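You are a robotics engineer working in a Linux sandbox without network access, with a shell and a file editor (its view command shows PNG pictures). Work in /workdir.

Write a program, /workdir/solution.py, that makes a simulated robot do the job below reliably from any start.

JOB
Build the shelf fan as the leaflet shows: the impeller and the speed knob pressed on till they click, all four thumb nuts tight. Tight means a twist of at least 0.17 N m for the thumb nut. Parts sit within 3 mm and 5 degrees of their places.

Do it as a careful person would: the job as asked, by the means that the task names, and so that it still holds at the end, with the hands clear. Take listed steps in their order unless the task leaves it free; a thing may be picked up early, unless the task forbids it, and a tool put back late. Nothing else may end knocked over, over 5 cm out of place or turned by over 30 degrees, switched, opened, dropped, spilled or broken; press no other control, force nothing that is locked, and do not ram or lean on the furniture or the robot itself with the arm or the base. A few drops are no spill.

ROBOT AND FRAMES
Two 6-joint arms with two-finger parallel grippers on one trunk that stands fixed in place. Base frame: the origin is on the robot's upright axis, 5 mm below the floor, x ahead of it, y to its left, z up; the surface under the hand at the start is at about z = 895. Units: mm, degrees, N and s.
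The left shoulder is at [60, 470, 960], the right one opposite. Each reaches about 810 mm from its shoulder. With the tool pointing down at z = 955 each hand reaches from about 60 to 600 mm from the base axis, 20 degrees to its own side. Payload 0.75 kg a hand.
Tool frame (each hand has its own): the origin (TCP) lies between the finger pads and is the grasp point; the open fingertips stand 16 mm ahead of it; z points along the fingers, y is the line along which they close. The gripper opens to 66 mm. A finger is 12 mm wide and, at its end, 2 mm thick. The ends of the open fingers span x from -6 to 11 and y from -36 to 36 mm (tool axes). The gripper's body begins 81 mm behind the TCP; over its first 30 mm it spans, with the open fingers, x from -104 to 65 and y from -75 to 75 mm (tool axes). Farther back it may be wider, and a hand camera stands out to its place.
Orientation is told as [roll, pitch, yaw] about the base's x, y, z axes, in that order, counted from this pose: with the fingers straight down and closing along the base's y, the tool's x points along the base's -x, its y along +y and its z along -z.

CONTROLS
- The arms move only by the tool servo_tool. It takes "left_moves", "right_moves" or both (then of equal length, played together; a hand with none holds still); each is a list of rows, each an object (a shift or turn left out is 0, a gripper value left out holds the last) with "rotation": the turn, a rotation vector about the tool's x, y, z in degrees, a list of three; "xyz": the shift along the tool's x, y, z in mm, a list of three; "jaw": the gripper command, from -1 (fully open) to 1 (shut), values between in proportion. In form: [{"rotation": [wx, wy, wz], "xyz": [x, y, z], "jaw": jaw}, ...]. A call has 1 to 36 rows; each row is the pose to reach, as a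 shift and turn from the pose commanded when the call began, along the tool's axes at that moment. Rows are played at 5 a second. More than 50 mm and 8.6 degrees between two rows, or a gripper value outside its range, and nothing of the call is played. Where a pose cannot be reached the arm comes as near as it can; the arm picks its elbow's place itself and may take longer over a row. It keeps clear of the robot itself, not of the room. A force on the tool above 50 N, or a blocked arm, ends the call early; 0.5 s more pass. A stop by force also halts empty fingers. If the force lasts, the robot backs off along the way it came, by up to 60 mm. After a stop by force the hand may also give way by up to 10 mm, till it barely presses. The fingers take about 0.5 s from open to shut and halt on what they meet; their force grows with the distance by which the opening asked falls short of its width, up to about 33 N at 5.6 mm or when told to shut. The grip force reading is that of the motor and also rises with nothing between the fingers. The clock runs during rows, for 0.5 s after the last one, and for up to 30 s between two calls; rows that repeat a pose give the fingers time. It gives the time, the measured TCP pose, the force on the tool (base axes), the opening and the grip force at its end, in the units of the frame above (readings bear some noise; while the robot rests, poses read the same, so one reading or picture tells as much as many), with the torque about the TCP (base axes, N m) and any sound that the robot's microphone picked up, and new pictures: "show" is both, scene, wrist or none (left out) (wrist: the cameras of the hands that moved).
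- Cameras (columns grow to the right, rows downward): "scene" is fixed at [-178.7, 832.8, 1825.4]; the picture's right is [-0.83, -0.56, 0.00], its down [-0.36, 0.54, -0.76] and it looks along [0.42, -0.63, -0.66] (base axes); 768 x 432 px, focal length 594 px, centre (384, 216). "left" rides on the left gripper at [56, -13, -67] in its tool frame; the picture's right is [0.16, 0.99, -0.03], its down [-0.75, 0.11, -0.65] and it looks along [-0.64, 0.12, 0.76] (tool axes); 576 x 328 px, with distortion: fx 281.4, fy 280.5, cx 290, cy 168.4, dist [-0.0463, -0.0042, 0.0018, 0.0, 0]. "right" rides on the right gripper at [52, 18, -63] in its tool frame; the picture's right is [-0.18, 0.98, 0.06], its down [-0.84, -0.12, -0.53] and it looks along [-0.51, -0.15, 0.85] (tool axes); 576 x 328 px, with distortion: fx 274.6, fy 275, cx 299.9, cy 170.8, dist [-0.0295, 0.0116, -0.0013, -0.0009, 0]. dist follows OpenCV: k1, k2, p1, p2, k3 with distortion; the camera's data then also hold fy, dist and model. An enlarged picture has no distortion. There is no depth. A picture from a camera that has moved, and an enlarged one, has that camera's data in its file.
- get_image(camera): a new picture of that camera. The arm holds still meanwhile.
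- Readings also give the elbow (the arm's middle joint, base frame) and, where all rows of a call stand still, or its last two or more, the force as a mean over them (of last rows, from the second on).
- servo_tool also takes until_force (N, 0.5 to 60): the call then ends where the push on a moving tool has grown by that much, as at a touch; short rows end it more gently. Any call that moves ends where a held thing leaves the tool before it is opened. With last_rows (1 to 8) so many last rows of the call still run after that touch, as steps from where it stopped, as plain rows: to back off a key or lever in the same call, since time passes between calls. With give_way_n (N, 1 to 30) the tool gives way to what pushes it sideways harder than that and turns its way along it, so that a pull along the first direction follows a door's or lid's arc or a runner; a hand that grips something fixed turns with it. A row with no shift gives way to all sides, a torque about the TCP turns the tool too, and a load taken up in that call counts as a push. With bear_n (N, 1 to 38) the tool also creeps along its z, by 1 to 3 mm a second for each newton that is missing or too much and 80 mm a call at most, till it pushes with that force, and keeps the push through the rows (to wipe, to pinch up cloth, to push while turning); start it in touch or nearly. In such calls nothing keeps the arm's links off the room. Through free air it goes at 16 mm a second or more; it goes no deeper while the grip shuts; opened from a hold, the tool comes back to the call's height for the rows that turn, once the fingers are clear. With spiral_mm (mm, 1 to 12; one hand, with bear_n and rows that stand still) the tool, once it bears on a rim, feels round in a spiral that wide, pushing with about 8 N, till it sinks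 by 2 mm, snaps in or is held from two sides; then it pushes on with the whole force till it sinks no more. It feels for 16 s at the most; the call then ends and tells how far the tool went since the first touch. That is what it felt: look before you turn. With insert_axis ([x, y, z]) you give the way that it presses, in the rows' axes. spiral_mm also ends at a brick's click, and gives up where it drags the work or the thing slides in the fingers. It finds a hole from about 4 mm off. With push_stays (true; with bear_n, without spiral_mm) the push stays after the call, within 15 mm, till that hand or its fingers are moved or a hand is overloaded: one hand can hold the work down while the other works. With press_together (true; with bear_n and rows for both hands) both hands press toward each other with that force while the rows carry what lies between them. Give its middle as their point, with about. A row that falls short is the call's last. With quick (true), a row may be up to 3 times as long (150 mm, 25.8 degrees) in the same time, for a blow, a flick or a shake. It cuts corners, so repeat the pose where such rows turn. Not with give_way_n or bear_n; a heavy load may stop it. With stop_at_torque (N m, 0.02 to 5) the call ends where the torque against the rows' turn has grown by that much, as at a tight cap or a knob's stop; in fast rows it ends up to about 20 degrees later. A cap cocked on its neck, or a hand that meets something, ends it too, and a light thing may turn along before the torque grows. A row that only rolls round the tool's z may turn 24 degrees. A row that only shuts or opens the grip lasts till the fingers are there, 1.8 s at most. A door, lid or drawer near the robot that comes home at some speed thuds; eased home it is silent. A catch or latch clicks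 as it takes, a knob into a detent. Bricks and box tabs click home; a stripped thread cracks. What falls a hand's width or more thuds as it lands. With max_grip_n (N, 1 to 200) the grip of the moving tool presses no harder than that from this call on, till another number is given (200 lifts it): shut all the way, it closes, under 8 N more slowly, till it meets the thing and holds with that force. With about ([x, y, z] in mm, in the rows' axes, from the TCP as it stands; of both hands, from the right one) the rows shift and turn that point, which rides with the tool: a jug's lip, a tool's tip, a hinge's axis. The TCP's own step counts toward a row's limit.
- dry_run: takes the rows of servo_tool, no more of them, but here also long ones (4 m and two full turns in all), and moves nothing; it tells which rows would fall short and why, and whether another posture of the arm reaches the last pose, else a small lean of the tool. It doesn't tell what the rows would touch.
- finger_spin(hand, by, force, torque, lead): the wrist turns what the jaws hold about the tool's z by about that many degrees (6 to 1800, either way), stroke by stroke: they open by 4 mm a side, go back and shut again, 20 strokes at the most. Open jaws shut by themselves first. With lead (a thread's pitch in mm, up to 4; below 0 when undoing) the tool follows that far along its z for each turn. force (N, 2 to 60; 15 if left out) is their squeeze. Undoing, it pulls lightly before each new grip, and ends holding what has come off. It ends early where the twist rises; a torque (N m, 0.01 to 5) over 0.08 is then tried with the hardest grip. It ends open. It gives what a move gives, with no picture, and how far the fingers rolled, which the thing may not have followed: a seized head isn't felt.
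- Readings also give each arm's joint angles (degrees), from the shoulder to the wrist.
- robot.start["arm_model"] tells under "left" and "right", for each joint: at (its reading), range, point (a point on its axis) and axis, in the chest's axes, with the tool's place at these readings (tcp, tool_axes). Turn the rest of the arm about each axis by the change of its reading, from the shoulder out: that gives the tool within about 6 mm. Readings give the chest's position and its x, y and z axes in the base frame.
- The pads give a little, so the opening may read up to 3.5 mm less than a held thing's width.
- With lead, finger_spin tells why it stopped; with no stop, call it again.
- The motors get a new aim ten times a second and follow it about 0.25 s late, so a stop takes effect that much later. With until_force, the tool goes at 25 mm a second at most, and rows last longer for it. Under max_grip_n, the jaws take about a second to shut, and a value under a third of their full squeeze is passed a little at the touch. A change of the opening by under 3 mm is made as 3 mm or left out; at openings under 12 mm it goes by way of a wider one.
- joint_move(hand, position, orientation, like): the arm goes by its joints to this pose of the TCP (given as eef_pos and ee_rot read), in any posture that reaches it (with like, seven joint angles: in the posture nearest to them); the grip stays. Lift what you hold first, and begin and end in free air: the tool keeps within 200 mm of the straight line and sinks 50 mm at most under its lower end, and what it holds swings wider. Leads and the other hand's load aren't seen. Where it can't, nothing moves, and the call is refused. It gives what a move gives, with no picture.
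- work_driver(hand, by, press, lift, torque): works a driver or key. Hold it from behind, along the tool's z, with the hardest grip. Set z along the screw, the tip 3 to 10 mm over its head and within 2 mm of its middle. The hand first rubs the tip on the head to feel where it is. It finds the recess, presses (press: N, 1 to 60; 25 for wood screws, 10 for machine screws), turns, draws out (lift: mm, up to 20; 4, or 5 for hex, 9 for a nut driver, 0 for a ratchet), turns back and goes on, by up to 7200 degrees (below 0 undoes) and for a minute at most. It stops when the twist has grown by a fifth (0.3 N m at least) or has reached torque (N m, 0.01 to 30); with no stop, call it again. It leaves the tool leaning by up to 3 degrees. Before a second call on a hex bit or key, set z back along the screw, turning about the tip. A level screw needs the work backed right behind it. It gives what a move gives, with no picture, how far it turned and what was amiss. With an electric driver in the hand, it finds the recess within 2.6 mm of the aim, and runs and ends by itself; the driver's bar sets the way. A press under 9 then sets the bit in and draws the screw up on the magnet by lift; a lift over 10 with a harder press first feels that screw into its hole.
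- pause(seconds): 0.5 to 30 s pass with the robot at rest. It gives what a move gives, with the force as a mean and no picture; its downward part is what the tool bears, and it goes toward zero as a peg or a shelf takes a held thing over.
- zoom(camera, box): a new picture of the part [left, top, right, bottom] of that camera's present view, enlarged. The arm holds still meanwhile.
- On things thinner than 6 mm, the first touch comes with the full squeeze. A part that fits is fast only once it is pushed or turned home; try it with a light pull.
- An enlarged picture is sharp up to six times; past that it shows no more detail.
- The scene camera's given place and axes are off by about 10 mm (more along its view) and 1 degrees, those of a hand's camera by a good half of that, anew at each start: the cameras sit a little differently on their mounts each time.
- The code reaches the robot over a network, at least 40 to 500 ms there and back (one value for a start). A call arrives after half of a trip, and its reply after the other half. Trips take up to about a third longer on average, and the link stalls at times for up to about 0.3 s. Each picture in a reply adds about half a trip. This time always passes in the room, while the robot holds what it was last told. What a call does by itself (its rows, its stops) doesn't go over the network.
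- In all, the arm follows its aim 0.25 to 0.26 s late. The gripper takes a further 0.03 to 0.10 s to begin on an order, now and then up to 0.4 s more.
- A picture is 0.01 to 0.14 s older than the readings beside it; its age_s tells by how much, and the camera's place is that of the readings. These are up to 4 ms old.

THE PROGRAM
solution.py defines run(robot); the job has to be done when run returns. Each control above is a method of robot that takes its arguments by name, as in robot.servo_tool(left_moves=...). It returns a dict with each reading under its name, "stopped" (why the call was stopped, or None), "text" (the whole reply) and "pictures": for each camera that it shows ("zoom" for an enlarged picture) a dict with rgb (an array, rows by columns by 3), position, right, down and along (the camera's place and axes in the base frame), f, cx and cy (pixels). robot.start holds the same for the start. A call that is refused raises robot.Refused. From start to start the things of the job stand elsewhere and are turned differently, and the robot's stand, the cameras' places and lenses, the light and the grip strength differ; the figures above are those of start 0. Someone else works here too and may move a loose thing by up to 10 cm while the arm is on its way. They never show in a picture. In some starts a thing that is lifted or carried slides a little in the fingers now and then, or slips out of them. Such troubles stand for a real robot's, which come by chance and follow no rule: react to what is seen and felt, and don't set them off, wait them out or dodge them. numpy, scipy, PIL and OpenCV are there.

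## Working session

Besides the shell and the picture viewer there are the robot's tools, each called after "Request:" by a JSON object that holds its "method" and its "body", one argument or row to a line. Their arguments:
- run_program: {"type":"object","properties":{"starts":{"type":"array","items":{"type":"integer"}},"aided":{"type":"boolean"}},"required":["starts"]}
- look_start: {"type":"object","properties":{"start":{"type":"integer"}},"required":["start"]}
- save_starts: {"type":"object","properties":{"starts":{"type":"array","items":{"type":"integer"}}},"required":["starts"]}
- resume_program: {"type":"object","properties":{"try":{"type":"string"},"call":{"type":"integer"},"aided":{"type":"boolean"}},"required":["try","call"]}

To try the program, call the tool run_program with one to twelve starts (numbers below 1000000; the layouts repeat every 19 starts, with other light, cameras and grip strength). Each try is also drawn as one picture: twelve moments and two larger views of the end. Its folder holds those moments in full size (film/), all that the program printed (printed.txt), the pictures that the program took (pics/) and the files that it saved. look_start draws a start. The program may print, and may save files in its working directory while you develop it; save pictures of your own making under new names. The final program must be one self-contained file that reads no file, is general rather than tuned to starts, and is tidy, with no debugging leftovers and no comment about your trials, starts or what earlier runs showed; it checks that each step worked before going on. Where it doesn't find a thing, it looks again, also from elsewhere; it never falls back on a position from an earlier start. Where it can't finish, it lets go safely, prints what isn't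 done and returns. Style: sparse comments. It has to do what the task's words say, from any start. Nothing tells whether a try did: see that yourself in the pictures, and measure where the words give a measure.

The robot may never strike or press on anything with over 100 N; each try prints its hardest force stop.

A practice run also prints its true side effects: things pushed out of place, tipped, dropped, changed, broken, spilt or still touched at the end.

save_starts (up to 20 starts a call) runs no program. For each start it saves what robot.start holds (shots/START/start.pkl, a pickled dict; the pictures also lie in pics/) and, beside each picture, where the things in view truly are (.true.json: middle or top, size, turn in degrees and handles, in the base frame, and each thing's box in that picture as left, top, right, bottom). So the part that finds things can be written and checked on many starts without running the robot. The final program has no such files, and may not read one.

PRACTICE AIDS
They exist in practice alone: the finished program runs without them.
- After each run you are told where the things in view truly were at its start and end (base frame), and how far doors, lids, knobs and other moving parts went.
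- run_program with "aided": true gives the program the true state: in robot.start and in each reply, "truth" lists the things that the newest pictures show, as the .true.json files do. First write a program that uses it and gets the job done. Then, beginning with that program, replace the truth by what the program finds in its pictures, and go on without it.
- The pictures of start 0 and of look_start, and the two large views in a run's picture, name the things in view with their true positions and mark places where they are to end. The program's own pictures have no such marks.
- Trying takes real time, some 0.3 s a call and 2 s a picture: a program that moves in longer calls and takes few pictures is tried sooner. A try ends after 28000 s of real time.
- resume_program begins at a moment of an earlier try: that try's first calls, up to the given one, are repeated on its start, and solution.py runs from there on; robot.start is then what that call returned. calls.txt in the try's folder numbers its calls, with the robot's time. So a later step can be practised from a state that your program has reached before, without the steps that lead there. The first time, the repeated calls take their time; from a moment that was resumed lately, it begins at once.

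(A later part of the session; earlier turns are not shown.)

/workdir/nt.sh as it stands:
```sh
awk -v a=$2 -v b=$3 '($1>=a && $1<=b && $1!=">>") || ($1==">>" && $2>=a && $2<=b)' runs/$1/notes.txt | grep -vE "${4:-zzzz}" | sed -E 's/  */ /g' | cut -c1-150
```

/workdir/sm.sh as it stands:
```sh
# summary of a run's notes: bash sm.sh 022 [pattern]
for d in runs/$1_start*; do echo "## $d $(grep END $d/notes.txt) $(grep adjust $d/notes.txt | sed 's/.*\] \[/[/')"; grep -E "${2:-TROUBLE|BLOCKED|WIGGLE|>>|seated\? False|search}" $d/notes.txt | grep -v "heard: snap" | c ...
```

```bash
cd /workdir && cat src/f_find.py; cat dev/log.py
```

```text
# ---------------------------------------------------------------- finding the parts

class Chart:
    """The pictures laid onto level planes over the bench."""

    CELL = 1.5

    def __init__(self, views, low=(190, -640), high=(740, 640)):
        self.views, self.low = views, np.array(low, float)
        self.grid = np.stack(np.meshgrid(*[np.arange(a, b, self.CELL) for a, b in zip(low, high)], indexing="ij"), -1)
        self.pictures = [np.dstack([v.rgb, np.uint8(255) * ~v.finger_mask()]) for v in views]

    def place(self, cell, z):
        return np.r_[self.grid[tuple(cell)], z]

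    def laid(self, z):
        """Each picture on the plane at this height, and the weight of each of its cells."""
        size = self.grid.shape[1::-1]
        coarse = np.dstack([self.grid, np.full(self.grid.shape[:2], z)])[4::8, 4::8]
        for view, picture in zip(self.views, self.pictures):
            K = np.array([[view.f, 0, view.centre[0]], [0, view.f, view.centre[1]], [0, 0, 1]])
            H = K @ view.pose.R.T @ np.c_[self.CELL * Y, self.CELL * X, np.r_[self.low, z] - view.pose.p]
            flat = cv2.warpPerspective(picture, H, size, flags=cv2.INTER_LINEAR | cv2.WARP_INVERSE_MAP)
            sharpness = view.f * (view.pose.p[2] - z) / norm(coarse - view.pose.p) ** 2
            weight = np.clip(2 * sharpness - 0.3, 0, 1) * (view.pose.local(coarse)[..., 2] > 30)
            valid = cv2.erode(flat[..., 3], np.ones((5, 5))) == 255
            yield flat[..., :3].astype(np.float32), cv2.resize(weight.astype(np.float32), size) * valid

    def mean(self, z, measure):
        total, weights = 0, 0.5
        for rgb, weight in self.laid(z):
            total, weights = total + measure(rgb) * weight, weights + weight
        return total / weights

    def edges(self, z):
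        """Edge strength as a complex number whose angle is twice that of the edge's normal."""
        def measure(rgb):
            gx, gy = cv2.Sobel(rgb, -1, 0, 1, scale=1 / 8), cv2.Sobel(rgb, -1, 1, 0, scale=1 / 8)
            field = (gx * gx - gy * gy) @ np.ones(3, np.float32) + 2j * ((gx * gy) @ np.ones(3, np.float32))
            return field / (np.abs(field) + 60)
        return self.mean(z, measure)

    def likeness(self, edges, shape, scale, yaw, low, high):
        """How well the shape's level edges between two heights fit the field, at every place."""
        samples = shape.edges[(shape.edges[:, 2] > low) & (shape.edges[:, 2] < high) & (shape.edges[:, 6] == 0)]
        points, tangents = samples[:, :3] @ turn(Z * yaw).T * scale, samples[:, 3:6] @ turn(Z * yaw).T
        cells = np.round(points[:, :2] / self.CELL).astype(int)
        pattern = np.zeros(2 * np.abs(cells).max(0) + 1, np.complex64)
        np.add.at(pattern, tuple((cells + np.abs(cells).max(0)).T), -(tangents[:, 0] + 1j * tangents[:, 1]) ** 2)
        return sum(cv2.filter2D(part(edges), -1, part(pattern), borderType=cv2.BORDER_CONSTANT)
                   for part in (np.real, np.imag)) / len(samples)

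    def peaks(self, score, least, most):
        cells = np.argwhere((score == maximum_filter(score, 13)) & (score > least))
        return cells[np.argsort(-score[tuple(cells.T)])[:most]]


def blue(rgb):
    return np.clip((rgb[..., 2] - np.maximum(rgb[..., 0], rgb[..., 1])) / (rgb[..., 2] + 20) * 6 - 0.7, 0, 1)


def warm(rgb):
    return np.clip((rgb[..., 0] + rgb[..., 1] - 2 * rgb[..., 2]) / (rgb[..., 0] + rgb[..., 1] + 40) * 7 - 2, 0, 1)


def dark(rgb):
    return np.clip((125 - rgb.max(-1)) / 40, 0, 1)


def blobs(colour, radius):
    inner, outer = (cv2.GaussianBlur(colour, (0, 0), k * radius / Chart.CELL) for k in (0.55, 1.6))
    return inner - outer


def nearest_views(views, point, count=8):
    seeing = [v for v in views if v.frames(point) and not v.behind_hands(point)]
    return sorted(seeing, key=lambda v: norm(v.pose.p - point) / v.f)[:count]


class Kit:
    """Where the plate and the parts are."""

    CONTENTS = {IMPELLER: 1, FRAME: 1, GUARD: 1, SPACER: 4, NUT: 4, KNOB: 1}
    COLOURS = {SPACER: blue, NUT: warm, KNOB: dark}

    def __init__(self, chart):
        self.plate = self.find_plate(chart)
        self.board = Part(BOARD, Pose(self.plate.at(BOARD_MIDDLE), self.plate.pose.R), self.scale)
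        self.parts, self.failures = [self.plate], []

    @property
    def scale(self):
        return self.plate.scale

    def all(self, shape):
        return [part for part in self.parts if part.shape is shape]

    def missing(self, shape):
        return self.CONTENTS[shape] - len(self.all(shape))

    def off_board(self, point):
        return (np.abs(self.board.pose.local(point)[..., :2]) - BOARD_HALF * self.scale).max(-1)

    def resting(self, point, yaw=0.0):
        """The pose of a part that stands upright under this point."""
        x, y, _ = self.board.pose.local(point)
        z = -BOARD_THICKNESS * self.scale * (self.off_board(point) > 0)
        return Pose(self.board.pose((x, y, z)), self.board.pose.R @ turn(Z * (yaw - self.board.pose.yaw)))

    @staticmethod
    def find_plate(chart):
        layers = sorted(((z, chart.edges(z)) for z in range(880, 922, 3)), key=lambda l: -(np.abs(l[1]) ** 4).sum())
        guesses = []
        for z, edges in layers[:2]:
            lie = np.angle((edges ** 2 * np.abs(edges) ** 2).sum(), deg=True) / 4
            for yaw in lie + np.add.outer((0, 90), (-3, -1.5, 0, 1.5, 3)).ravel():
                for scale in np.arange(0.9, 1.08, 0.02):
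                    score = chart.likeness(edges, PLATE, scale, yaw, 0, 5)
                    cell = np.unravel_index(score.argmax(), score.shape)
                    guesses.append((score.max(), chart.place(cell, z - PLATE_TOP), yaw, scale))
        _, place, yaw, scale = max(guesses, key=lambda guess: guess[0])
        best = finest(Fit([Part(PLATE, Pose(place, turn(Z * (yaw + half))), scale)], freedom(1.5, 1.5, 0.1, 0.7, 0.012),
                          nearest_views(chart.views, place, 12)).search(5).refine() for half in (0, 180))
        if best.quality < 0.33:
            raise Trouble("the wall plate was not found")
        return best.parts[0]

    def candidates(self, chart, shape, rise):
        """Scores and parts of this shape that may stand this high over the board."""
        top = MOTOR_TOP if shape is FRAME else EYE_TOP if shape is GUARD else shape.height
        foot = self.board.pose.p[2] + rise * self.scale
        level = foot + (top - 1) * self.scale
        edges, yaws = chart.edges(level), np.arange(0, 90, 2.5) if shape.square else [0]
        scores = np.array([chart.likeness(edges, shape, self.scale, yaw, top - 3, top + 3) for yaw in yaws])
        if shape in self.COLOURS:
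            colour = chart.mean(level - 5, self.COLOURS[shape])
            scores = blobs(colour, shape.radius) + scores * cv2.GaussianBlur(colour, (0, 0), 3)
        elif shape is not GUARD:
            scores += 2 * blobs(chart.mean(level - 5, warm), 15 if shape is FRAME else 50)
        if shape is FRAME:
            edges = chart.edges(foot + FRAME.height * self.scale)
            scores += [3 * chart.likeness(edges, shape, self.scale, yaw, 35, 40) for yaw in yaws]
        return [(scores[:, i, j].max(),
                 Part(shape, Pose(chart.place((i, j), foot), turn(Z * yaws[scores[:, i, j].argmax()])), self.scale))
                for i, j in chart.peaks(scores.max(0), 0.2, 14 if shape in self.COLOURS else 3)]

    def gap(self, part, others):
        """How far the part is from the nearest thing that could bear it; below zero if it is in something."""
        outline = part.at(np.vstack([part.shape.hull, part.shape.edges[:, :3]]))
        gaps = [self.board.pose.local(outline)[:, 2].min() + BOARD_THICKNESS * self.scale]
        for other in others + [self.board]:
            twin = other.shape is part.shape and norm(other.middle - part.middle) < part.shape.radius
            gap = other.distance(outline).min()
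            between_blades = IMPELLER in (part.shape, other.shape) and -18 < gap < 0
            gaps.append(-99 if twin else 0 if between_blades else gap)
        return min(gaps)

    def given_up(self, part):
        return sum(norm(part.middle - place) < 12 for place in self.failures) > 2

    def find(self, chart, shape, highest=0):
        """Adds what the chart shows of the missing parts of this shape."""
        guesses = [g for rise in np.arange(-BOARD_THICKNESS, highest + 1, 4) for g in self.candidates(chart, shape, rise)]
        tried = []
        for _, part in sorted(guesses, key=lambda guess: -guess[0]):
            if not self.missing(shape) or len(tried) > 12:
                break
            if (all(norm(part.middle - place) > 7 for place in tried)
                    and (abs(self.gap(part, self.parts) - 1) < 6 or shape not in self.COLOURS)):
                tried.append(part.middle)
                fit = self.locate(part, nearest_views(chart.views, part.middle, 6))
                if fit.quality > 0.33 and not self.given_up(part):
                    self.parts.append(part)

    def colour_share(self, part, views, others):
        """How much of a small part is seen in its colour, where no other part of its kind explains that."""
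        shares = [0.0]
        for view in views:
            inside = 0.3 * part.middle + 0.7 * part.visible_edges(view, others)[0]
            x, y = np.clip(view.project(inside).round().astype(int), 0, view.size - 1).T
            share = self.COLOURS[part.shape](view.rgb[y, x].astype(float))
            for twin in (other for other in others if other.shape is part.shape):
                share *= norm(np.cross(unit(inside - view.pose.p), twin.middle - view.pose.p)) > twin.shape.radius + 1
            shares += list(share)
        return np.mean(shares)

    def locate(self, part, views):
        """Fits a loose part near its supposed place: standing, or else tilted, lying or upside down."""
        def attempt(pose, free, reach=5):
            copy = Part(shape, pose, self.scale)
            fit = Fit([copy], free, views, others).search(reach).refine()
            fit.quality *= min(1 if -3.5 < self.gap(copy, others) < 8 else 0.4, fit.evidence / 10)
            if small:
                fit.quality *= min(1, 0.4 + 1.2 * self.colour_share(copy, views, others))
            return fit

        def leant(axis):
            R = turn_between(part.pose.axis, axis) @ part.pose.R
            return Pose(middle - R[:, 2] * shape.height * self.scale / 2, R)

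        def end_for_end(pose):
            return pose.turned(180 * pose.R[:, 0], pose(Z * self.scale * np.mean(shape.solids[-1][-2:])))

        shape, others, middle = part.shape, [p for p in self.parts if p is not part], part.middle
        small, loose = shape in self.COLOURS, freedom(1.5, 2, *[110 / shape.radius] * 2)
        wide = (freedom(2.5, 3.5, 13, 13), 8) if small else (freedom(4, 5, 5, 4), 16)
        standing, beyond = self.resting(middle, part.pose.yaw), self.off_board(middle)
        steps = [0, np.sign(beyond) * BOARD_THICKNESS * self.scale][:1 + (abs(beyond) < 14)]
        upright = finest(attempt(standing.shifted(Z * step), freedom(2, 0.3, 0.2, 1)) for step in steps)
        fits = [attempt(part.pose, loose)]
        if upright.quality < shape.seen + 0.05:
            tilts = [0 * Z] + [toward(a) * tilt for tilt in ((40, 85) if small else (14, 30)) for a in range(0, 360, 45)]
            fits += [attempt(leant(turn(tilt)[:, 2]), *wide) for tilt in tilts]
        for fit in sorted(fits, key=lambda fit: -fit.quality)[:3]:
            pose = fit.parts[0].pose
            fits += [attempt(pose, loose), attempt(end_for_end(pose) if small else pose, *wide)]
        best = finest(fits)
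        best = best if best.quality > upright.quality + 0.04 else upright
        pose = best.parts[0].pose
        averted = sum(pose.axis @ (view.pose.p - middle) for view in views) < 0
        part.pose = end_for_end(pose) if shape is SPACER and averted else pose
        return best

    def move(self, step, moved=None):
        """Moves the board with all that is on it by this step of the plate."""
        pivot = self.plate.pose.p
        for part in [p for p in self.parts if p is not moved and self.off_board(p.pose.p) < 0] + [self.board]:
            part.pose = part.pose.turned(step[3:], pivot).shifted(step[:3])

    def follow(self, built, view):
        """Finds the plate and the parts built on it again; says whether the picture shows them."""
        def attempt(pose, reach, tilt=0.0):
            free = freedom(0.35 * reach, 0.4 + tilt, tilt, 0.12 * reach + tilt)
            copies = [Part(part.shape, pose * plate.inverse() * part.pose, part.scale) for part in built]
            swings = [np.radians(np.cross(free[3:6].T, part.pose.p - pose.p)).T for part in copies]
            together = np.vstack([free + np.pad(swing, ((0, 4), (0, 0))) for swing in swings])
            return Fit(copies, together, [view], copies).search(reach).refine()

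        plate = self.plate.pose
        level = finest(attempt(plate, reach) for reach in (4, 14))
        if level.quality < PLATE.seen:
            level = finest([level] + [attempt(plate.turned(Z * yaw).shifted(20 * toward(a)), 14)
                                      for a in range(0, 360, 45) for yaw in (-8, 0, 8)])
        fit = level
        if level.quality < 0.48 and built[-1].shape in self.COLOURS:  # it may have ridden up out of its nest
            for reach in (12, 8, 4):
                fit = finest([fit, attempt(fit.parts[0].pose, reach, reach / 6)])
        if fit.quality < level.quality + 0.06:
            fit = level
        show('group', fit)
        if fit.quality < PLATE.seen:
            return False
        note('   plate by', plate.step_to(fit.parts[0].pose), level.quality)
        if fit is level:
            self.move(plate.step_to(fit.parts[0].pose))
        for part, copy in zip(built, fit.parts):
            part.pose = copy.pose
        Fit([self.plate], freedom(0.3, 0.1, 0, 0.15), [view], built).refine()
        return True

    def adjust(self, views, calibration):
        """Refines the calibration, the kit's size and the board's level together."""
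        parts = [part for part in self.parts if self.off_board(part.pose.p) < -12]
        free = np.zeros((len(parts), 7, 4 + 3 * len(parts)))
        for i, part in enumerate(parts):
            part.pose = self.resting(part.pose.p, part.pose.yaw)
            free[i, :, :4] = freedom(lift=2, tilt=0.3, scale=0.005)
            free[i, 2, 1:3] = np.radians(0.3) * np.cross([X, Y], part.pose.p - self.plate.pose.p)[:, 2]
            free[i, :, 4 + 3 * i:7 + 3 * i] = freedom(shift=1.5, yaw=1)
        fit = Fit(parts, free.reshape(7 * len(parts), -1), views, self.parts, calibration).refine((0.8, 0.5, 0.3, 0.2))
        self.board = Part(BOARD, Pose(self.plate.at(BOARD_MIDDLE), self.plate.pose.R), self.scale)
        for part in self.parts:
            part.scale = self.scale
        return fit

import pickle as _pk, time as _time, os as _os, copy as _copy
np.set_printoptions(precision=2,suppress=True,linewidth=200)
_NF=None
def nprint(*a,**k):
    global _NF
    if 'LOG' not in globals():return print(*a)
    _NF=_NF or open('notes.txt','w');print(*a,file=_NF,flush=True)
class Log:
    def __init__(s,robot):
        s.r=robot;s.log=[];s.Refused=robot.Refused;s.start=robot.start;s.truth=robot.start.get('truth',[]);s.t=0
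    def __getattr__(s,n):
        if n.startswith('__'):raise AttributeError(n)
        def f(**k):
            d=getattr(s.r,n)(**k)
            if 'truth' in d:s.truth=d['truth']
            s.t=d.get('time_s',s.t)
            if s.t>LIMIT:raise SystemExit('dev time limit')
            s.log.append((n,k,{a:b for a,b in d.items() if a!='pictures'}))
            if n not in('zoom','get_image'):
                for l in d['text'].split('\n'):
                    if not l.startswith(('time_s','left_','right_','chest')) and 'joints allow' not in l and 'as a mean' not in l and 'stops so far' not in l and 'torque grew' not in l:nprint('   >>',len(s.log),l)
            return d
        return f
    def save(s): _pk.dump(({a:b for a,b in s.start.items() if a!='pictures'},s.log),open('log.pkl','wb'))
def thing(n): return [t for t in LOG.truth if t['name'].endswith(n)]
class _P(_pk.Pickler):
    def persistent_id(s,o):
        if isinstance(o,Log):return 'LOG'
        if isinstance(o,Shape):return [k for k,v in globals().items() if v is o][0]
        if (isinstance(o,type) or callable(o)) and globals().get(getattr(o,'__name__',''),None) is o and getattr(o,'__module__','')==Pose.__module__:return o.__name__
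class _U(_pk.Unpickler):
    def persistent_load(s,n): return globals().get(n)
def dump(o,f):
    with open(f,'wb') as g:_P(g).dump(o)
def load(f): return _U(open(f,'rb')).load()
real_run=run
def main(robot): real_run(robot)
def run(robot):
    global LOG
    LOG=Log(robot)
    try: main(LOG)
    finally: LOG.save();note('END')
def checkpoint(job):
    n=len(LOG.log)+globals().get('BASE',0);note('=== seat',sum(s.done for s in job.seats),'call',n);h=job.planner.hands;job.planner.hands={};dump(job,'job_%d.pkl'%n);job.planner.hands=h
def note(*a):nprint('%4d %5.0f'%(len(LOG.log),LOG.t) if 'LOG' in globals() else '',*[round(float(x),2) if isinstance(x,(float,np.floating)) else x for x in a],flush=True)
def draw(view,parts,k=1,others=None):
    im=cv2.resize(view.rgb,None,fx=k,fy=k,interpolation=cv2.INTER_CUBIC)
    for p in parts:
        P=p.visible_edges(view,parts if others is None else others)[0]
        for u in ((view.project(P)+.5)*k-.5):cv2.circle(im,tuple((u*8).round().astype(int)),5,(0,255,0),-1,cv2.LINE_AA,3)
    return np.ascontiguousarray(im[::-1,::-1])
def show(tag,fit):
    note(tag,fit.parts[0].shape.name,'q',fit.quality,'ev',fit.evidence,fit.parts[0].pose.p,'tilt',fit.parts[0].pose.tilt,'wob',np.abs(fit.wobble).max())
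    if 'LOG' not in globals():return
    for i,v in enumerate(fit.views[:2]):cv2.imwrite('d%04d_%s%d.jpg'%(len(LOG.log),tag,i),draw(v,fit.parts,1,fit.others)[...,::-1])
LIMIT=2600
def nut_yaw(nut):
    T=[t for t in thing('nut') if norm(np.array(t['centre'])-nut.middle)<25]
    return T[0]['yaw'] if T else ''

_vi=View.__init__
def _vinit(s,*a):
    _vi(s,*a);s.truth=LOG.truth if 'LOG' in globals() else []
View.__init__=_vinit
KEEP=[0]
def keep(tag,job,views,what,point):
    if 'LOG' not in globals():return
    name=(what.shape if tag=='inspect' else what).name
    T={tuple(t['centre'])+(t['tilt'],) for v in views for t in v.truth if t['name'].endswith(name) and all(norm(p.middle-t['centre'])>9 for p in job.kit.parts if p is not what and p.shape.name==name)}
    if T and (KEEP[0] or tag=='search'):note('   true',sorted(T))
    if tag=='search' or KEEP[0]:
        h=job.planner.hands;job.planner.hands={};dump((job,views,what,point),'%s_%d.pkl'%(tag,len(LOG.log)));job.planner.hands=h
    KEEP[0]=max(0,KEEP[0]-1)
```

```bash
cd /workdir && bash sm.sh 030 "" 150 22
```

```text
## runs/030_start100 2123  3506 END []
 110 213 TROUBLE the spacer sits badly in the fingers
 734 1208 TROUBLE the thumb nut is not where it was
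 808 1321 TROUBLE the thumb nut is not where it was
 818 1346 search [ 606.25 -383. 899. ] [array([ 565.12, -388.86, 898.89])]
 844 1407 WIGGLE 3.23 -0.21
1202 1929 TROUBLE the thumb nut is not where it was
1212 1954 search [ 430.53 -230.28 898.77] [array([ 379.58, -238.76, 898.98])]
1220 1978 TROUBLE the thumb nut is not where it was
1230 2002 search [ 413.79 -266.68 898.73] [array([ 402.83, -206.8 , 898.86])]
1531 2496 TROUBLE the thumb nut sits badly in the fingers
1830 2957 TROUBLE the speed knob is not where it was
1840 2980 search [ 498.6 -359.52 898.82] [array([ 474.75, -349.67, 899.12])]
1867 3037 WIGGLE 7.4 7.56
1870 3045 WIGGLE 7.38 7.33
1870 3045 BLOCKED 7.33
1882 3064 WIGGLE 6.93 7.1
1885 3072 WIGGLE 7.02 7.08
1885 3072 BLOCKED 7.08
1902 3097 WIGGLE 6.39 6.48
1903 3103 WIGGLE 6.48 6.52
1903 3103 BLOCKED 6.52
1917 3125 WIGGLE 6.25 6.67
## runs/030_start113 1994  4501 END ['spacer']
 135 312 WIGGLE 56.75 53.74
 185 416 search [592.63 153.38 904.2 ] []
 191 443 search [638.38 198.43 904.35] [array([667.65, 183.77, 897.12])]
 199 470 TROUBLE the spacer is not where it was
 209 498 search [667.52 183.52 896.97] [array([667.45, 183.71, 897.06])]
 219 533 search [638.38 198.43 904.35] [array([667.61, 183.7 , 897.12])]
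 229 566 search [629.73 80.43 904.3 ] [array([667.88, 183.21, 896.87])]
 239 600 search [647.03 316.44 904.41] [array([667.27, 183.44, 897. ])]
 247 626 TROUBLE the spacer is not where it was
 257 653 search [669.49 182.62 896.97] [array([664.39, 190.49, 901.63])]
 267 688 search [638.38 198.43 904.35] [array([667.64, 183.31, 897.15])]
 277 720 search [629.73 80.43 904.3 ] [array([667.88, 183.61, 896.99])]
 285 750 TROUBLE the spacer is not where it was
 291 767 search [667.4 183.48 896.97] [array([664.49, 199.2 , 916.67])]
 301 806 search [638.38 198.43 904.35] [array([664.6 , 203.48, 918.08])]
 311 844 search [629.73 80.43 904.3 ] [array([659.32, 203.42, 929.14])]
 321 888 search [647.03 316.44 904.41] [array([659.95, 218.8 , 924.08])]
 331 916 search [517.26 207.31 903.99] []
 337 946 search [508.62 89.3 903.93] []
 343 983 search [525.91 325.31 904.04] []
 350 1004 search [621.08 -37.58 904.25] []
 356 1039 search [499.97 -28.7 903.88] []
## runs/030_start114 1420  2889 END []
 170 389 TROUBLE the spacer is not where it was
 183 420 search [619.57 277.26 894.92] [array([711.84, 270.51, 895.15])]
 623 1330 WIGGLE 3.5 0.37
## runs/030_start115 1407  2295 END []
 134 252 TROUBLE the spacer is not where it was
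 147 278 search [482.21 365.89 889.27] [array([416.85, 361.09, 889.7 ])]
 >> 669 stopped in row 4 (right hand): the held thing left the tool; the commanded pose is now the measured one
 669 1112 TROUBLE the right arm was stopped on its way
## runs/030_start116 2062  3661 END []
 104 234 WIGGLE 58.22 60.1
 106 241 WIGGLE 61.83 60.09
 114 255 BLOCKED 32.05
 141 302 WIGGLE 2.06 2.65
 144 311 WIGGLE 2.74 2.67
 447 894 WIGGLE 2.0 2.23
 451 904 WIGGLE 2.15 2.32
 454 908 BLOCKED 2.25
 >> 506 right hand out of reach, approached as far as the arm can: row 1 (row 1: the arm is stretched; short by 3.0 mm and 1.0 degrees)
 975 1761 TROUBLE the thumb nut is not where it was
 978 1766 seated? False [ 0.04 -0.08 4.8 ] 0.4
 981 1771 seated? False [-0.15 0.03 4.78] 0.4
 984 1777 seated? False [0.06 0.02 4.79] 0.4
 994 1802 search [ 517.77 -124.03 901.39] [array([ 537.53, -182.09, 901.41])]
1370 2462 WIGGLE 2.2 2.48
1374 2472 WIGGLE 2.39 2.37
1377 2476 BLOCKED 2.26
1389 2496 WIGGLE 5.11 2.34
1781 3159 WIGGLE 2.1 2.25
1785 3168 WIGGLE 2.2 2.13
1787 3171 BLOCKED 2.08
1804 3198 WIGGLE 2.02 2.05
## runs/030_start117 1871  3122 END []
 197 398 WIGGLE 57.74 60.31
 >> 381 right hand out of reach, approached as far as the arm can: row 1 (row 1: the arm is stretched; short by 4.0 mm and 1.0 degrees)
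 686 1188 TROUBLE the thumb nut is not where it was
 696 1213 search [ 390.63 -188.16 905.66] [array([ 425.49, -128.09, 906.07])]
 >> 964 stopped in row 12 (left hand): the held thing left the tool; the commanded pose is now the measured one
 >> 1004 stopped in row 17 (left hand): the held thing left the tool; the commanded pose is now the measured one
 >> 1060 stopped in row 12 (left hand): the held thing left the tool; the commanded pose is now the measured one
## runs/030_start123 1669  2897 END []
## runs/030_start124 1615  3186 END []
 143 344 TROUBLE the spacer is not where it was
 156 374 search [405.18 -58.71 897.09] [array([ 435.63, -145.26, 897.16])]
## runs/030_start125 1968  3324 END []
 >> 684 stopped in row 21 (right hand): the held thing left the tool; the commanded pose is now the measured one
 >> 728 stopped in row 12 (right hand): the held thing left the tool; the commanded pose is now the measured one
1679 2839 WIGGLE 3.57 0.75
## runs/030_start126 1528  3244 END []
 247 469 TROUBLE the impeller is not where it was
 260 495 search [338.47 236.92 901.1 ] [array([414.14, 197.47, 901.98])]
 >> 327 stopped in row 7 (right hand): the held thing left the tool; the commanded pose is now the measured one
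 327 622 TROUBLE the right arm was stopped on its way
 911 1638 WIGGLE 3.62 0.84
1083 1926 TROUBLE the left arm can't reach [393. 23. 981.]
 >> 1233 stopped in row 4 (right hand): the held thing left the tool; the commanded pose is now the measured one
1233 2174 TROUBLE the right arm was stopped on its way
1244 2200 search [ 538.5 -320.38 896.47] []
1250 2216 search [ 537.87 -306.6 903.88] [array([ 666.74, -287.41, 903.34])]
1260 2242 search [ 417.04 -312.81 903.05] []
1266 2257 search [ 531.82 -188.86 903.54] []
1272 2282 search [ 410.99 -195.07 902.71] []
1278 2297 search [ 296.2 -319.02 902.22] []
1284 2312 search [525.77 -71.12 903.2 ] [array([ 670.01, -137.9 , 898.21])]
1294 2350 search [ 290.15 -201.28 901.88] []
1300 2364 search [404.94 -77.33 902.37] []
1306 2405 search [284.1 -83.55 901.54] []
1313 2439 search [519.72 46.61 902.86] [array([403.44, 41.52, 942.09])]
1323 2490 search [398.89 40.4 902.03] []
1329 2529 search [278.05 34.19 901.2 ] []
1335 2548 search [513.67 164.35 902.52] []
```

```bash
cd /workdir && bash nt.sh 030_start126 1215 1300; ls runs/030_start126 | grep -E "^d12[3-9]|search" | tr '\n' ' '; echo; bash nt.sh 030_start126 1070 1100; cat runs/030_start126/printed.txt | tail -20
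```

```text
1216 2134 spring [-0.02 0.5 -0.25] [-0.85 0.5 -0.21]
1218 2140 arrive left [-1.55 -2.15 1.64] 0.78 [-0.16 -0.54 1.31 -0.34 -0.75 -0.99]
1219 2140 group wall plate q 0.6 ev 159.35 [441.6 41.07 902.69] tilt 0.42 wob 0.94
1219 2140 plate by [-0.71 1.19 0.12 0. -0. 0.34] 0.6
1220 2140 refit thumb nut q 0.59 ev 12.2 [392.73 22.85 956.17] tilt 0.28 wob 0.12
1220 2140 by [-0.51 0.44 1.75 0.41 0.48 -0. ]
1220 2140 seated? True [-0.41 -0.36 1.71] 0.28
1220 2140 === seat 10 call 1220
1221 2148 arrive left [-7.33 -1.91 -2.52] -1.29 [ 0.24 1.32 -1.43 -1.47 0.23 -0.53]
1222 2151 arrive right [-0.82 1.05 0.88] 0.03 [-0.04 0.25 -0.23 -0.3 0.15 -0.03]
1224 2156 arrive right [ 1.49 -1.73 0.46] 0.59 [ 0.06 -0.03 0.14 0.46 0.09 0.01]
1225 2156 inspect thumb nut q 0.66 ev 26.84 [ 538.96 -316.82 897.67] tilt 10.76 wob 0.42
1225 2156 PLAN thumb nut right lean 43.0 cost 39.89 Seat [388.36 120.07 954.19] 4.65
1226 2164 arrive right [ 0.44 0.71 -0.77] 0.74 [ 0.07 0.04 -0.07 -0.32 0.35 0.17]
1227 2164 refit thumb nut q 0.56 ev 12.95 [ 539.04 -316.63 897.67] tilt 10.8 wob 0.14
1227 2164 by [ 0.08 0.19 0. 0.03 -0.01 -0.09]
1227 2164 settle [0.38 0.63 5.19] [-0.36 -0.05 -0.27]
1230 2170 settle [0.38 0.39 0.92] [-0.4 0.21 -0.11]
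1230 2170 at pick [ 0.31 0.28 0.96 0.4 -0.21 0.11] [0.9 0.4 2.4]
 >> 1233 stopped in row 4 (right hand): the held thing left the tool; the commanded pose is now the measured one
1233 2174 TROUBLE the right arm was stopped on its way
1235 2182 arrive right [-2.46 0.95 3.21] -0.0 [ 0.12 0.89 -0.75 -0.77 0.44 0.35]
1237 2186 arrive right [-0.09 -2.67 3.69] 0.56 [ 0.23 0.75 -0.51 0.14 0.41 0.14]
1238 2186 inspect thumb nut q 0.01 ev 2.3 [ 536.54 -320.34 896.54] tilt 0.46 wob 0.27
1239 2192 arrive right [-0.82 -0.98 2.36] 0.32 [ 0.08 0.41 -0.17 0.05 0.01 -0.09]
1241 2196 arrive right [-0.44 -3.33 1.16] 0.25 [ 0.27 0.69 -0.79 0.27 0.61 0.43]
1243 2200 arrive right [ 0.02 -2.93 1.71] 0.53 [ 0.14 0.47 -0.43 0.44 0.21 0.41]
1244 2200 true [(661.0, -278.0, 905.0, 90)]
1244 2200 search [ 538.5 -320.38 896.47] []
1245 2208 arrive right [-0.36 -0.59 2.15] 0.35 [ 0.03 0.51 -0.36 0.08 0.39 -0.08]
1247 2212 arrive right [ 0.33 -1.95 2.38] 0.28 [ 0.17 0.41 -0.16 0.18 0.19 0.09]
1249 2216 arrive right [-0.97 -0.19 1.39] 0.56 [ 0.03 0.43 -0.43 -0.14 0.25 0.13]
1250 2216 true [(661.0, -278.0, 905.0, 90)]
1250 2216 search [ 537.87 -306.6 903.88] [array([ 666.74, -287.41, 903.34])]
1251 2224 arrive right [ 0.52 0.39 -0.22] 0.89 [ 0.1 -0.18 0.21 -0.38 -0.08 0.01]
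1253 2228 arrive right [-0.42 -1.79 -2.63] 1.03 [-0.01 0.55 -1.53 0.47 0.95 -0.04]
1254 2228 inspect thumb nut q 0.43 ev 25.36 [ 655.23 -272.68 908.51] tilt 90.01 wob 0.44
1255 2234 arrive right [-1.34 0.87 0.48] -0.42 [-0.01 0.59 -0.58 -0.34 0.59 -0.02]
1257 2238 arrive right [-0.57 -0.33 1.32] -0.48 [ 0.09 0.32 -0.1 -0.14 0.04 0.06]
1259 2242 arrive right [-0.3 0.09 0.72] -0.2 [ 0.02 0.25 -0.17 -0.1 0.22 0.15]
1260 2242 true [(661.0, -278.0, 905.0, 90)]
1260 2242 search [ 417.04 -312.81 903.05] []
1261 2248 arrive right [-1.11 1.41 -0.78] 0.65 [-0.15 0.05 -0.24 -0.12 0.11 0.01]
1263 2253 arrive right [ 0.89 -0.82 1.02] 0.59 [ 0.17 -0.15 0.44 -0.07 -0.35 0.36]
1265 2257 arrive right [ 0.28 -0.56 0.51] 0.86 [ 0.01 0.26 -0.37 0.15 0.28 -0.04]
1266 2257 true [(661.0, -278.0, 905.0, 90)]
1266 2257 search [ 531.82 -188.86 903.54] []
1267 2274 arrive right [-0.83 -1.42 -1.04] -0.04 [-0.21 0.06 -0.28 0.62 -0.09 -0.16]
1269 2278 arrive right [ 1.23 -2.33 0.34] -0.11 [ 0. 0.24 -0.24 0.74 0.19 0.05]
1271 2282 arrive right [ 1.29 -0.92 0.18] 0.17 [-0.21 0.04 -0.02 0.91 0.09 -0.1 ]
1272 2282 true [(661.0, -278.0, 905.0, 90)]
1272 2282 search [ 410.99 -195.07 902.71] []
1273 2288 arrive right [ 0.88 -1.9 1.07] -1.14 [0.19 0.25 0.02 0.38 0.08 0.18]
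1275 2293 arrive right [ 1.74 -1.83 -1.06] -1.2 [-0.06 -0. -0.2 0.79 0.31 -0.14]
1277 2297 arrive right [ 1.19 -1.42 -0.05] -0.91 [-0.19 0.1 -0.1 0.78 0.09 -0.07]
1278 2297 true [(661.0, -278.0, 905.0, 90)]
1278 2297 search [ 296.2 -319.02 902.22] []
1279 2303 arrive right [-0.77 -0.04 -3.73] 0.92 [-0.06 -0.47 0.16 0.05 -0.43 -0.13]
1281 2308 arrive right [ 2.23 -1.97 0.78] 0.87 [-0.03 -0.12 0.36 0.93 -0.22 -0.05]
1283 2312 arrive right [ 1.35 -0.52 -0.3 ] 0.97 [-0.16 0.16 -0.54 0.9 0.5 -0.18]
1284 2312 true [(661.0, -278.0, 905.0, 90)]
1284 2312 search [525.77 -71.12 903.2 ] [array([ 670.01, -137.9 , 898.21])]
1285 2330 arrive right [ 1.18 -1.71 0.31] 1.15 [ 0.28 -0.43 0.85 -0.28 -0.57 -0.06]
1287 2335 arrive right [ 0.65 -2.86 -0.58] 1.14 [ 0.02 0.38 -0.88 0.76 0.43 -0.24]
1288 2335 inspect thumb nut q 0.25 ev 11.78 [ 662.32 -135.29 900.68] tilt 38.81 wob 0.26
1289 2341 arrive right [0.78 0.5 0.49] -0.64 [-0.08 -0.06 0.16 0.17 0.05 -0.5 ]
1291 2346 arrive right [ 0.39 0.8 -0.88] -0.7 [-0.4 -0.28 0.1 0.55 0.03 -0.68]
1293 2350 arrive right [-0.04 -0.52 -0.54] -0.43 [-0.24 -0.1 0.01 0.47 -0.18 -0.32]
1294 2350 true [(661.0, -278.0, 905.0, 90)]
1294 2350 search [ 290.15 -201.28 901.88] []
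1295 2356 arrive right [-0.45 1.47 1.15] 0.48 [-0.23 -0.1 0.37 0.15 -0.18 -0.29]
1297 2360 arrive right [ 0.69 -0.96 -0.52] 0.41 [-0.02 0.16 -0.35 0.36 0.31 -0.04]
1299 2364 arrive right [ 0.82 -0.47 -0.09] 0.68 [-0.1 -0.03 0.02 0.52 -0.01 0.11]
1300 2364 true [(661.0, -278.0, 905.0, 90)]
1300 2364 search [404.94 -77.33 902.37] []
d1238_inspect0.jpg d1238_inspect1.jpg d1254_inspect0.jpg d1254_inspect1.jpg d1288_inspect0.jpg d1288_inspect1.jpg search_1244.pkl search_1250.pkl search_1260.pkl search_1266.pkl search_1272.pkl search_1278.pkl search_1284.pkl search_1294.pkl search_1300.pkl search_1306.pkl search_1313.pkl search_1323.pkl search_1329.pkl search_1335.pkl search_1341.pkl search_1347.pkl search_1353.pkl search_1359.pkl search_1365.pkl search_1371.pkl search_1377.pkl search_1383.pkl search_1390.pkl search_1396.pkl search_1402.pkl search_1408.pkl search_1414.pkl search_1420.pkl search_1426.pkl search_1433.pkl search_1439.pkl search_1446.pkl search_1452.pkl search_1462.pkl search_1469.pkl search_1479.pkl search_1485.pkl search_1491.pkl search_1497.pkl search_1503.pkl search_1509.pkl search_1515.pkl search_1521.pkl search_1527.pkl search_260.pkl 
1070 1904 settle [-0.94 -1.28 -0.02] [ 0.86 -0.45 0.38]
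1070 1904 at [-0.81 -1.04 -0.04] rise 4.34 creep 4.13 [ 2.8 -3.06 -1.61] -65.0
1074 1913 stroke 0 True turned -170.62 [-2.2 2.3 2.6] [0.2 0.03 0.05] 21.6
1076 1915 spring [ 3.46 0.47 -0.62] [ 2.11 -1.33 -1.48]
1078 1920 arrive left [4.16 1.64 0.97] 1.02 [ 0.23 -0.1 0.34 0.63 0.11 -0.01]
1079 1920 refit thumb nut q 0.63 ev 12.93 [394.48 21.89 958.17] tilt 0.56 wob 0.13
1079 1920 by [ 0.08 0.11 -0.56 -0.01 0. 0. ]
1079 1920 settle [3.16 3.2 1.52] [-0.08 0.71 -0.38]
1080 1922 settle [-1.71 0.62 -3.57] [ 0.29 -0.67 -0.22]
1082 1925 settle [-0.54 0.23 1.76] [ 0.9 -0.02 -0. ]
1082 1925 at [-0.54 0.49 1.75] rise 3.78 creep 4.09 [ 2.88 -2.96 -2.17] 106.0
1083 1926 TROUBLE the left arm can't reach [393. 23. 981.]
1087 1934 arrive left [-0.58 -1.17 -2.86] 0.78 [ 0.03 0.03 -0.62 -0.43 0.52 -0.41]
1088 1934 group wall plate q 0.6 ev 157.29 [441.97 41.59 902.49] tilt 0.42 wob 1.81
1088 1934 plate by [-1.59 0.39 -0.16 0. -0. -0.49] 0.6
1089 1934 refit thumb nut q 0.65 ev 13.4 [393.08 23.56 957.99] tilt 0.61 wob 0.06
1089 1934 by [-0.38 0.27 -0.03 0.75 0.31 0. ]
1089 1934 seated? True [-0.46 -0.36 3.68] 0.61
1089 1934 screw left 6 170.0
1090 1944 arrive left [2.45 2.53 1.24] 0.97 [ 0.13 0.31 -0.39 0.65 0.16 -0.34]
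1091 1944 refit thumb nut q 0.66 ev 13.19 [393.3 22.62 958.24] tilt 0.59 wob 0.1
1091 1944 by [ 0.22 -0.94 0.26 -0.01 0.01 0. ]
1091 1944 settle [-2.14 10.11 3.97] [-0.24 0.6 -0.57]
1092 1946 settle [-1.13 -0.04 5.37] [ 0.54 -0.37 -0.27]
1094 1949 settle [-0.01 -4.38 -3.7 ] [-0.18 -1.34 0.08]
1095 1951 settle [ 1.27 -0.37 -4.63] [-1.35 -1.08 -0.02]
1096 1952 settle [-0.52 -0.15 7.14] [-0.64 -0.92 -0.1 ]
1097 1954 settle [ 2.3 -0.55 -1.62] [-1.06 -0.57 -0.08]
1098 1955 settle [ 0.73 -3.5 -3.97] [-0.51 -1.18 0.25]
1099 1956 settle [0.72 0.47 1.47] [-1.14 -0.85 -0.12]
1099 1956 at [0.96 0.15 1.46] rise 3.94 creep 0.88 [ 0.22 -0.94 0.26] 106.0
Trying again: the impeller is not where it was.
Trying again: the right arm was stopped on its way.
Trying again: the left arm can't reach [393.  23. 981.].
Trying again: the right arm was stopped on its way.
Stopped: a thumb nut was not found.
Not fitted: thumb nut, speed knob.
```

```bash
cd /workdir && bash nt.sh 030_start113 178 300 "arrive|settle"; cat src/d_fit.py
```

```text
 178 401 group wall plate q 0.66 ev 100.26 [541.79 -31.93 904.04] tilt 0.18 wob 0.58
 178 401 plate by [-0.49 0.4 0.21 -0. -0. 0.32] 0.66
 179 401 refit spacer q 0.75 ev 16.53 [498.41 53.13 907.45] tilt 0.37 wob 0.06
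 179 401 by [-0.43 0.1 0.35 0.35 0.09 0. ]
 179 401 seated? True [-0.02 -0.65 1.26] 0.37
 179 401 === seat 3 call 179
 185 416 true [(667.0, 187.0, 901.0, 0)]
 185 416 search [592.63 153.38 904.2 ] []
 191 443 true [(667.0, 187.0, 901.0, 0)]
 191 443 search [638.38 198.43 904.35] [array([667.65, 183.77, 897.12])]
 195 459 inspect spacer q 0.45 ev 9.08 [663.49 185.98 909.69] tilt 134.91 wob 0.02
 199 470 inspect spacer q 0.35 ev 7.18 [667.52 183.52 896.99] tilt 0.18 wob 0.04
 199 470 TROUBLE the spacer is not where it was
 203 481 inspect spacer q 0.19 ev 5.46 [667.44 183.75 896.98] tilt 0.18 wob 0.02
 209 498 true [(667.0, 187.0, 901.0, 0)]
 209 498 search [667.52 183.52 896.97] [array([667.45, 183.71, 897.06])]
 213 517 inspect spacer q 0.43 ev 8.84 [670.47 181.96 901.05] tilt 43.18 wob 0.05
 219 533 true [(667.0, 187.0, 901.0, 0)]
 219 533 search [638.38 198.43 904.35] [array([667.61, 183.7 , 897.12])]
 223 549 inspect spacer q 0.28 ev 6.47 [667.39 183.55 896.97] tilt 0.17 wob 0.01
 229 566 true [(667.0, 187.0, 901.0, 0)]
 229 566 search [629.73 80.43 904.3 ] [array([667.88, 183.21, 896.87])]
 233 584 inspect spacer q 0.23 ev 5.75 [667.41 183.46 896.97] tilt 0.18 wob 0.02
 239 600 true [(667.0, 187.0, 901.0, 0)]
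 239 600 search [647.03 316.44 904.41] [array([667.27, 183.44, 897. ])]
 243 614 inspect spacer q 0.45 ev 9.09 [663.66 185.39 909.48] tilt 134.24 wob 0.0
 247 626 inspect spacer q 0.38 ev 8.54 [669.47 182.62 902.53] tilt 42.77 wob 0.03
 247 626 TROUBLE the spacer is not where it was
 251 636 inspect spacer q 0.44 ev 8.75 [662.93 185.98 910.07] tilt 135.6 wob 0.04
 257 653 true [(667.0, 187.0, 901.0, 0)]
 257 653 search [669.49 182.62 896.97] [array([664.39, 190.49, 901.63])]
 261 671 inspect spacer q 0.37 ev 8.17 [662.62 186.48 910.31] tilt 134.1 wob 0.07
 267 688 true [(667.0, 187.0, 901.0, 0)]
 267 688 search [638.38 198.43 904.35] [array([667.64, 183.31, 897.15])]
 271 704 inspect spacer q 0.19 ev 5.36 [667.37 183.51 896.97] tilt 0.18 wob 0.01
 277 720 true [(667.0, 187.0, 901.0, 0)]
 277 720 search [629.73 80.43 904.3 ] [array([667.88, 183.61, 896.99])]
 281 739 inspect spacer q 0.48 ev 9.24 [670.75 182.35 900.93] tilt 43.51 wob 0.04
 285 750 inspect spacer q 0.3 ev 6.63 [667.4 183.48 896.99] tilt 0.17 wob 0.03
 285 750 TROUBLE the spacer is not where it was
 291 767 true [(667.0, 187.0, 901.0, 0)]
 291 767 search [667.4 183.48 896.97] [array([664.49, 199.2 , 916.67])]
 295 789 inspect spacer q 0.16 ev 7.2 [661.39 195.96 915.45] tilt 123.95 wob 0.04


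# ---------------------------------------------------------------- fitting shapes to pictures

class Shape:
    """A part at full size: samples of its edges, and the solids that can hide them."""

    def __init__(self, name, grip_width=0.0, grip_above=0.0, square=False, seen=0.44):
        self.name, self.grip_width, self.grip_above, self.square, self.seen = name, grip_width, grip_above, square, seen
        self.solids, self.edges, self.hull = [], np.zeros((0, 8)), np.zeros((0, 3))
        self.radius = self.height = 0.0

    def edge(self, points, tangents, girth):
        for flank in sorted({girth, -girth}):
            extra = np.tile([flank, len(points) ** -0.5], (len(points), 1))
            self.edges = np.vstack([self.edges, np.c_[points, tangents + 0 * points, extra]])

    def line(self, a, b, girth=0.0):
        a, b = np.array(a, float), np.array(b, float)
        n = int(3.1 * np.sqrt(norm(b - a)) + 0.5)
        self.edge(a + (b - a) * (np.arange(n)[:, None] + 0.5) / n, unit(b - a), girth)

    def ring(self, radius, z, at=(0, 0), girth=0.0):
        out = toward(np.linspace(0, 360, int(11.1 * np.sqrt(radius)), endpoint=False))
        self.edge(np.r_[at, z] + radius * out, np.cross(Z, out), girth)

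    def outline(self, half, z, corner, at=(0, 0)):
        (x, y), middle = half, np.r_[at, z]
        for side in (1, -1):
            self.line(middle + [corner - x, side * y, 0], middle + [x - corner, side * y, 0])
            self.line(middle + [side * x, corner - y, 0], middle + [side * x, y - corner, 0])

    def solid(self, half, low, high, at=(0, 0), corner=0.0, bore=-9.0):
        self.solids.append((np.array(at, float), np.array(half) - corner, corner, bore, low, high))
        self.radius = max(self.radius, norm(np.abs(at) + half - corner) + corner)
        self.height = max(self.height, high)
        out = toward(np.arange(7.5, 360, 15))
        rim = np.sign(out) * np.r_[np.array(half) - corner, 0] + corner * out
        self.hull = np.vstack([self.hull, rim + np.r_[at, low], rim + np.r_[at, high]])

    def post(self, radius, low, high, at=(0, 0), bore=-9.0):
        self.solid((radius, radius), low, high, at, radius, bore)
        self.line(np.r_[at, low], np.r_[at, high], radius)

    def distance(self, points):
        x, y, z = np.moveaxis(points, -1, 0)
        nearest = np.full(x.shape, np.inf)
        for at, half, corner, bore, low, high in self.solids:
            u, v = np.abs(x - at[0]), np.abs(y - at[1])
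            a, b = u - half[0], v - half[1]
            side = np.where((a > 0) & (b > 0), np.sqrt(a * a + b * b), np.maximum(a, b)) - corner
            side = np.maximum(side, bore - np.sqrt(u * u + v * v))
            nearest = np.minimum(nearest, np.maximum(side, np.maximum(low - z, z - high)))
        return nearest


class Part:
    def __init__(self, shape, pose, scale=1.0):
        self.shape, self.pose, self.scale = shape, pose, scale

    def at(self, points):
        return self.pose(np.array(points, float) * self.scale)

    @property
    def middle(self):
        return self.at(Z * self.shape.height / 2)

    @property
    def width(self):
        return self.shape.grip_width * self.scale

    def distance(self, points):
        return self.shape.distance(self.pose.local(points) / self.scale) * self.scale

    def contains(self, points, margin):
        inside = np.zeros(points.shape[:-1], bool)
        local = self.pose.local(points) / self.scale
        near = ((local[..., 2] < self.shape.height + margin)
                & (local[..., 0] ** 2 + local[..., 1] ** 2 < (self.shape.radius + margin) ** 2))
        inside[near] = self.shape.distance(local[near]) < margin
        return inside

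    def visible_edges(self, view, others):
        """Points, directions and numbers of the edge samples that the view should show."""
        edges = self.shape.edges
        points, tangents, flank = self.at(edges[:, :3]), edges[:, 3:6] @ self.pose.R.T, edges[:, 6:7] * self.scale
        side = np.cross(tangents, view.pose.p - points)
        sine = flank / np.maximum(norm(side)[:, None], 1e-6)
        side = unit(side)
        points = points + flank * (side * np.sqrt(np.maximum(1 - sine ** 2, 0)) + np.cross(side, tangents) * sine)
        index = np.flatnonzero(view.frames(points) & (np.abs(sine[:, 0]) < 0.8))
        back = view.pose.p - points[index]
        sight = points[index, None] + unit(back)[:, None] * (np.geomspace(6.7, 150, 56)[:, None] - 6)
        hidden = self.contains(sight, -0.25).any(1)
        for other in others:
            if other is not self and norm(other.pose.p - self.pose.p) < other.shape.radius + self.shape.radius + 90:
                hidden |= other.contains(sight, 0.3).any(1)
        index = index[~(hidden | view.behind_hands(points[index]))]
        return points[index], tangents[index], index


class Sighting:
    """The edges that a picture shows near a part's edges; their offsets are in mm."""

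    def __init__(self, view, part, others, reach):
        points, tangents, index = part.visible_edges(view, others)
        self.weights = part.shape.edges[index, 7]
        if not len(index):
            return
        by_point, by_pose = view.slopes(points)
        along = unit(np.einsum("nij,nj->ni", by_point, tangents))
        normal = along[:, ::-1] * [-1, 1]
        self.pixel = 1 / norm(np.einsum("ni,nij->nj", normal, by_point))
        self.by_view = np.einsum("ni,nij->nj", normal * self.pixel[:, None], by_pose)
        by_shift, arm = -self.by_view[:, :3], points - part.pose.p
        self.by_part = np.c_[by_shift, np.radians(np.cross(arm, by_shift)), np.sum(arm * by_shift, 1) / part.scale]

        n = int(np.clip(reach / np.median(self.pixel), 2, 90)) + 4
        grid = (view.project(points)[:, None, None] + np.arange(-n, n + 1)[:, None] * normal[:, None, None]
                + np.arange(-2, 3)[:, None, None] * along[:, None, None]).astype(np.float32)
        strip = cv2.remap(view.rgb.astype(np.float32), grid.reshape(-1, 2 * n + 1, 2), None, cv2.INTER_LINEAR,
                          borderMode=cv2.BORDER_REPLICATE).reshape(len(index), 5, -1, 3)
        across = norm(gaussian_filter1d(strip.mean(1), 0.9, axis=1, order=1))
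        askew = norm(gaussian_filter1d(strip[:, 3:].sum(1) - strip[:, :2].sum(1), 0.9, axis=1)) / 6
        before, peak, after = across[:, :-2], across[:, 1:-1], across[:, 2:]
        clear = np.maximum(peak - 1.5 * askew[:, 1:-1] - 0.7, 0) * ((peak > before) & (peak >= after))
        place = np.arange(1 - n, n) + np.clip((after - before) / (4 * peak - 2 * before - 2 * after + 1e-6), -.5, .5)
        best = np.argsort(-clear, axis=1)[:, :int(np.clip(n // 2, 3, 10))]
        self.offsets = np.take_along_axis(place, best, 1) * self.pixel[:, None]
        self.strengths = np.take_along_axis(clear / (clear + 4), best, 1)
        self.index, self.points = index, points

    def match(self, expected, tolerance):
        """For each sample: how well an edge fits the expected offset, and by how much it differs."""
        gaps = self.offsets - expected[..., None]
        likely = self.strengths * np.exp(-0.5 * (gaps / np.hypot(tolerance, 0.7 * self.pixel)[:, None]) ** 2)
        return likely.max(-1), (likely ** 2 * gaps).sum(-1) / ((likely ** 2).sum(-1) + 1e-12)

    def scores(self, steps, tolerance):
        """How well the edges would fit after each of many steps of the part."""
        cell = tolerance / 2
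        n = int(np.abs(self.offsets).max() / cell) + 5
        table = self.match(cell * np.arange(-n, n + 1)[:, None], tolerance)[0] * self.weights
        cells = np.clip(np.round(steps @ self.by_part.T / cell).astype(int) + n, 0, 2 * n)
        return np.take_along_axis(table, cells, 0).sum(1)


def freedom(shift=0.0, lift=0.0, tilt=0.0, yaw=0.0, scale=0.0):
    """How far a part may be from its supposed place: one column for each way it can differ."""
    spread = np.array([shift, shift, lift, tilt, tilt, yaw, scale])
    return np.diag(spread)[:, spread > 0]


class Fit:
    """Moves parts until their edges lie on those of the pictures."""

    VIEW_SPREAD = np.array([0.15] * 3 + [0.04] * 3)

    def __init__(self, parts, free, views, others=(), calibration=None):
        self.parts, self.views, self.others, self.calibration = parts, views, others, calibration
        self.free = free.reshape(len(parts), 7, -1)
        self.start = [(part.pose, part.scale) for part in parts]
        self.state = np.zeros(free.shape[1])
        self.wobble = np.zeros((len(views), 6))
        self.quality = self.evidence = 0.0

    def move(self, step):
        self.state = self.state + step
        for part, (pose, scale), change in zip(self.parts, self.start, self.free @ self.state):
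            part.pose, part.scale = pose.moved(change), scale + change[6]

    def sightings(self, view, reach):
        found = [(Sighting(view, part, self.others, reach), free) for part, free in zip(self.parts, self.free)]
        return [(s, free) for s, free in found if len(s.weights)]

    def search(self, reach):
        """Tries many random steps, narrowing down from the given reach in mm."""
        random = np.random.default_rng(1)
        for share in (1.0, 0.45, 0.2):
            steps = share * random.normal(size=(1500, len(self.state))) * np.linspace(0, 1.3, 1500)[:, None] ** 0.5
            score = -0.15 * norm(self.state + steps) ** 2
            for view in self.views:
                for sighting, free in self.sightings(view, reach * share + 1):
                    score = score + sighting.scores(steps @ free.T, max(0.3, 0.12 * reach * share))
            self.move(steps[score.argmax()])
        return self

    def refine(self, tolerances=(0.8, 0.4, 0.2)):
        k, calibration = len(self.state), self.calibration
        for tolerance in tolerances:
            blocks = []
            for view in self.views:
                G = calibration.sensitivity(view) if calibration else np.zeros((6, 0))
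                blocks.append([(s, np.c_[s.by_part @ free, s.by_view @ G, s.by_view * self.VIEW_SPREAD])
                               for s, free in self.sightings(view, 1.2 + 2 * tolerance)])
            prior, pull = np.eye(k), -self.state
            if calibration:
                prior = block_diag(prior, calibration.prior)
                pull = np.r_[pull, calibration.pull]
            step = np.zeros(len(pull))
            for _ in range(6):
                step = step + self.solve(blocks, tolerance, step, prior, pull - prior @ step)
            self.move(step[:k])
            if calibration:
                calibration.shift(step[k:], self.views)
        return self

    def solve(self, blocks, tolerance, step, H, g):
        n, answers, sums = len(step), [], np.zeros(2)
        for block, wobble in zip(blocks, self.wobble):
            A, b = np.diag(np.r_[np.zeros(n), np.ones(6)]), np.r_[np.zeros(n), -wobble]
            for sighting, J in block:
                fits, gaps = sighting.match(J @ np.r_[step, wobble], tolerance)
                weights = sighting.weights * fits / (fits + 0.25) / (0.1 ** 2 + (0.4 * sighting.pixel) ** 2)
                A, b = A + J.T @ (J * weights[:, None]), b + J.T @ (weights * gaps)
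                sums += [sighting.weights @ fits, sighting.weights.sum()]
            answers.append(np.linalg.solve(A[n:, n:], np.c_[A[n:, :n], b[n:]]))
            H, g = H + A[:n, :n] - A[:n, n:] @ answers[-1][:, :n], g + b[:n] - A[:n, n:] @ answers[-1][:, n]
        change = np.linalg.solve(H, g)
        self.wobble += np.reshape(answers, (-1, 6, n + 1)) @ np.r_[-change, 1]
        self.information, self.evidence, self.quality = H, sums[0], sums[0] / (sums[1] + 1)
        return change


def finest(fits):
    return max(fits, key=lambda fit: fit.quality)
```

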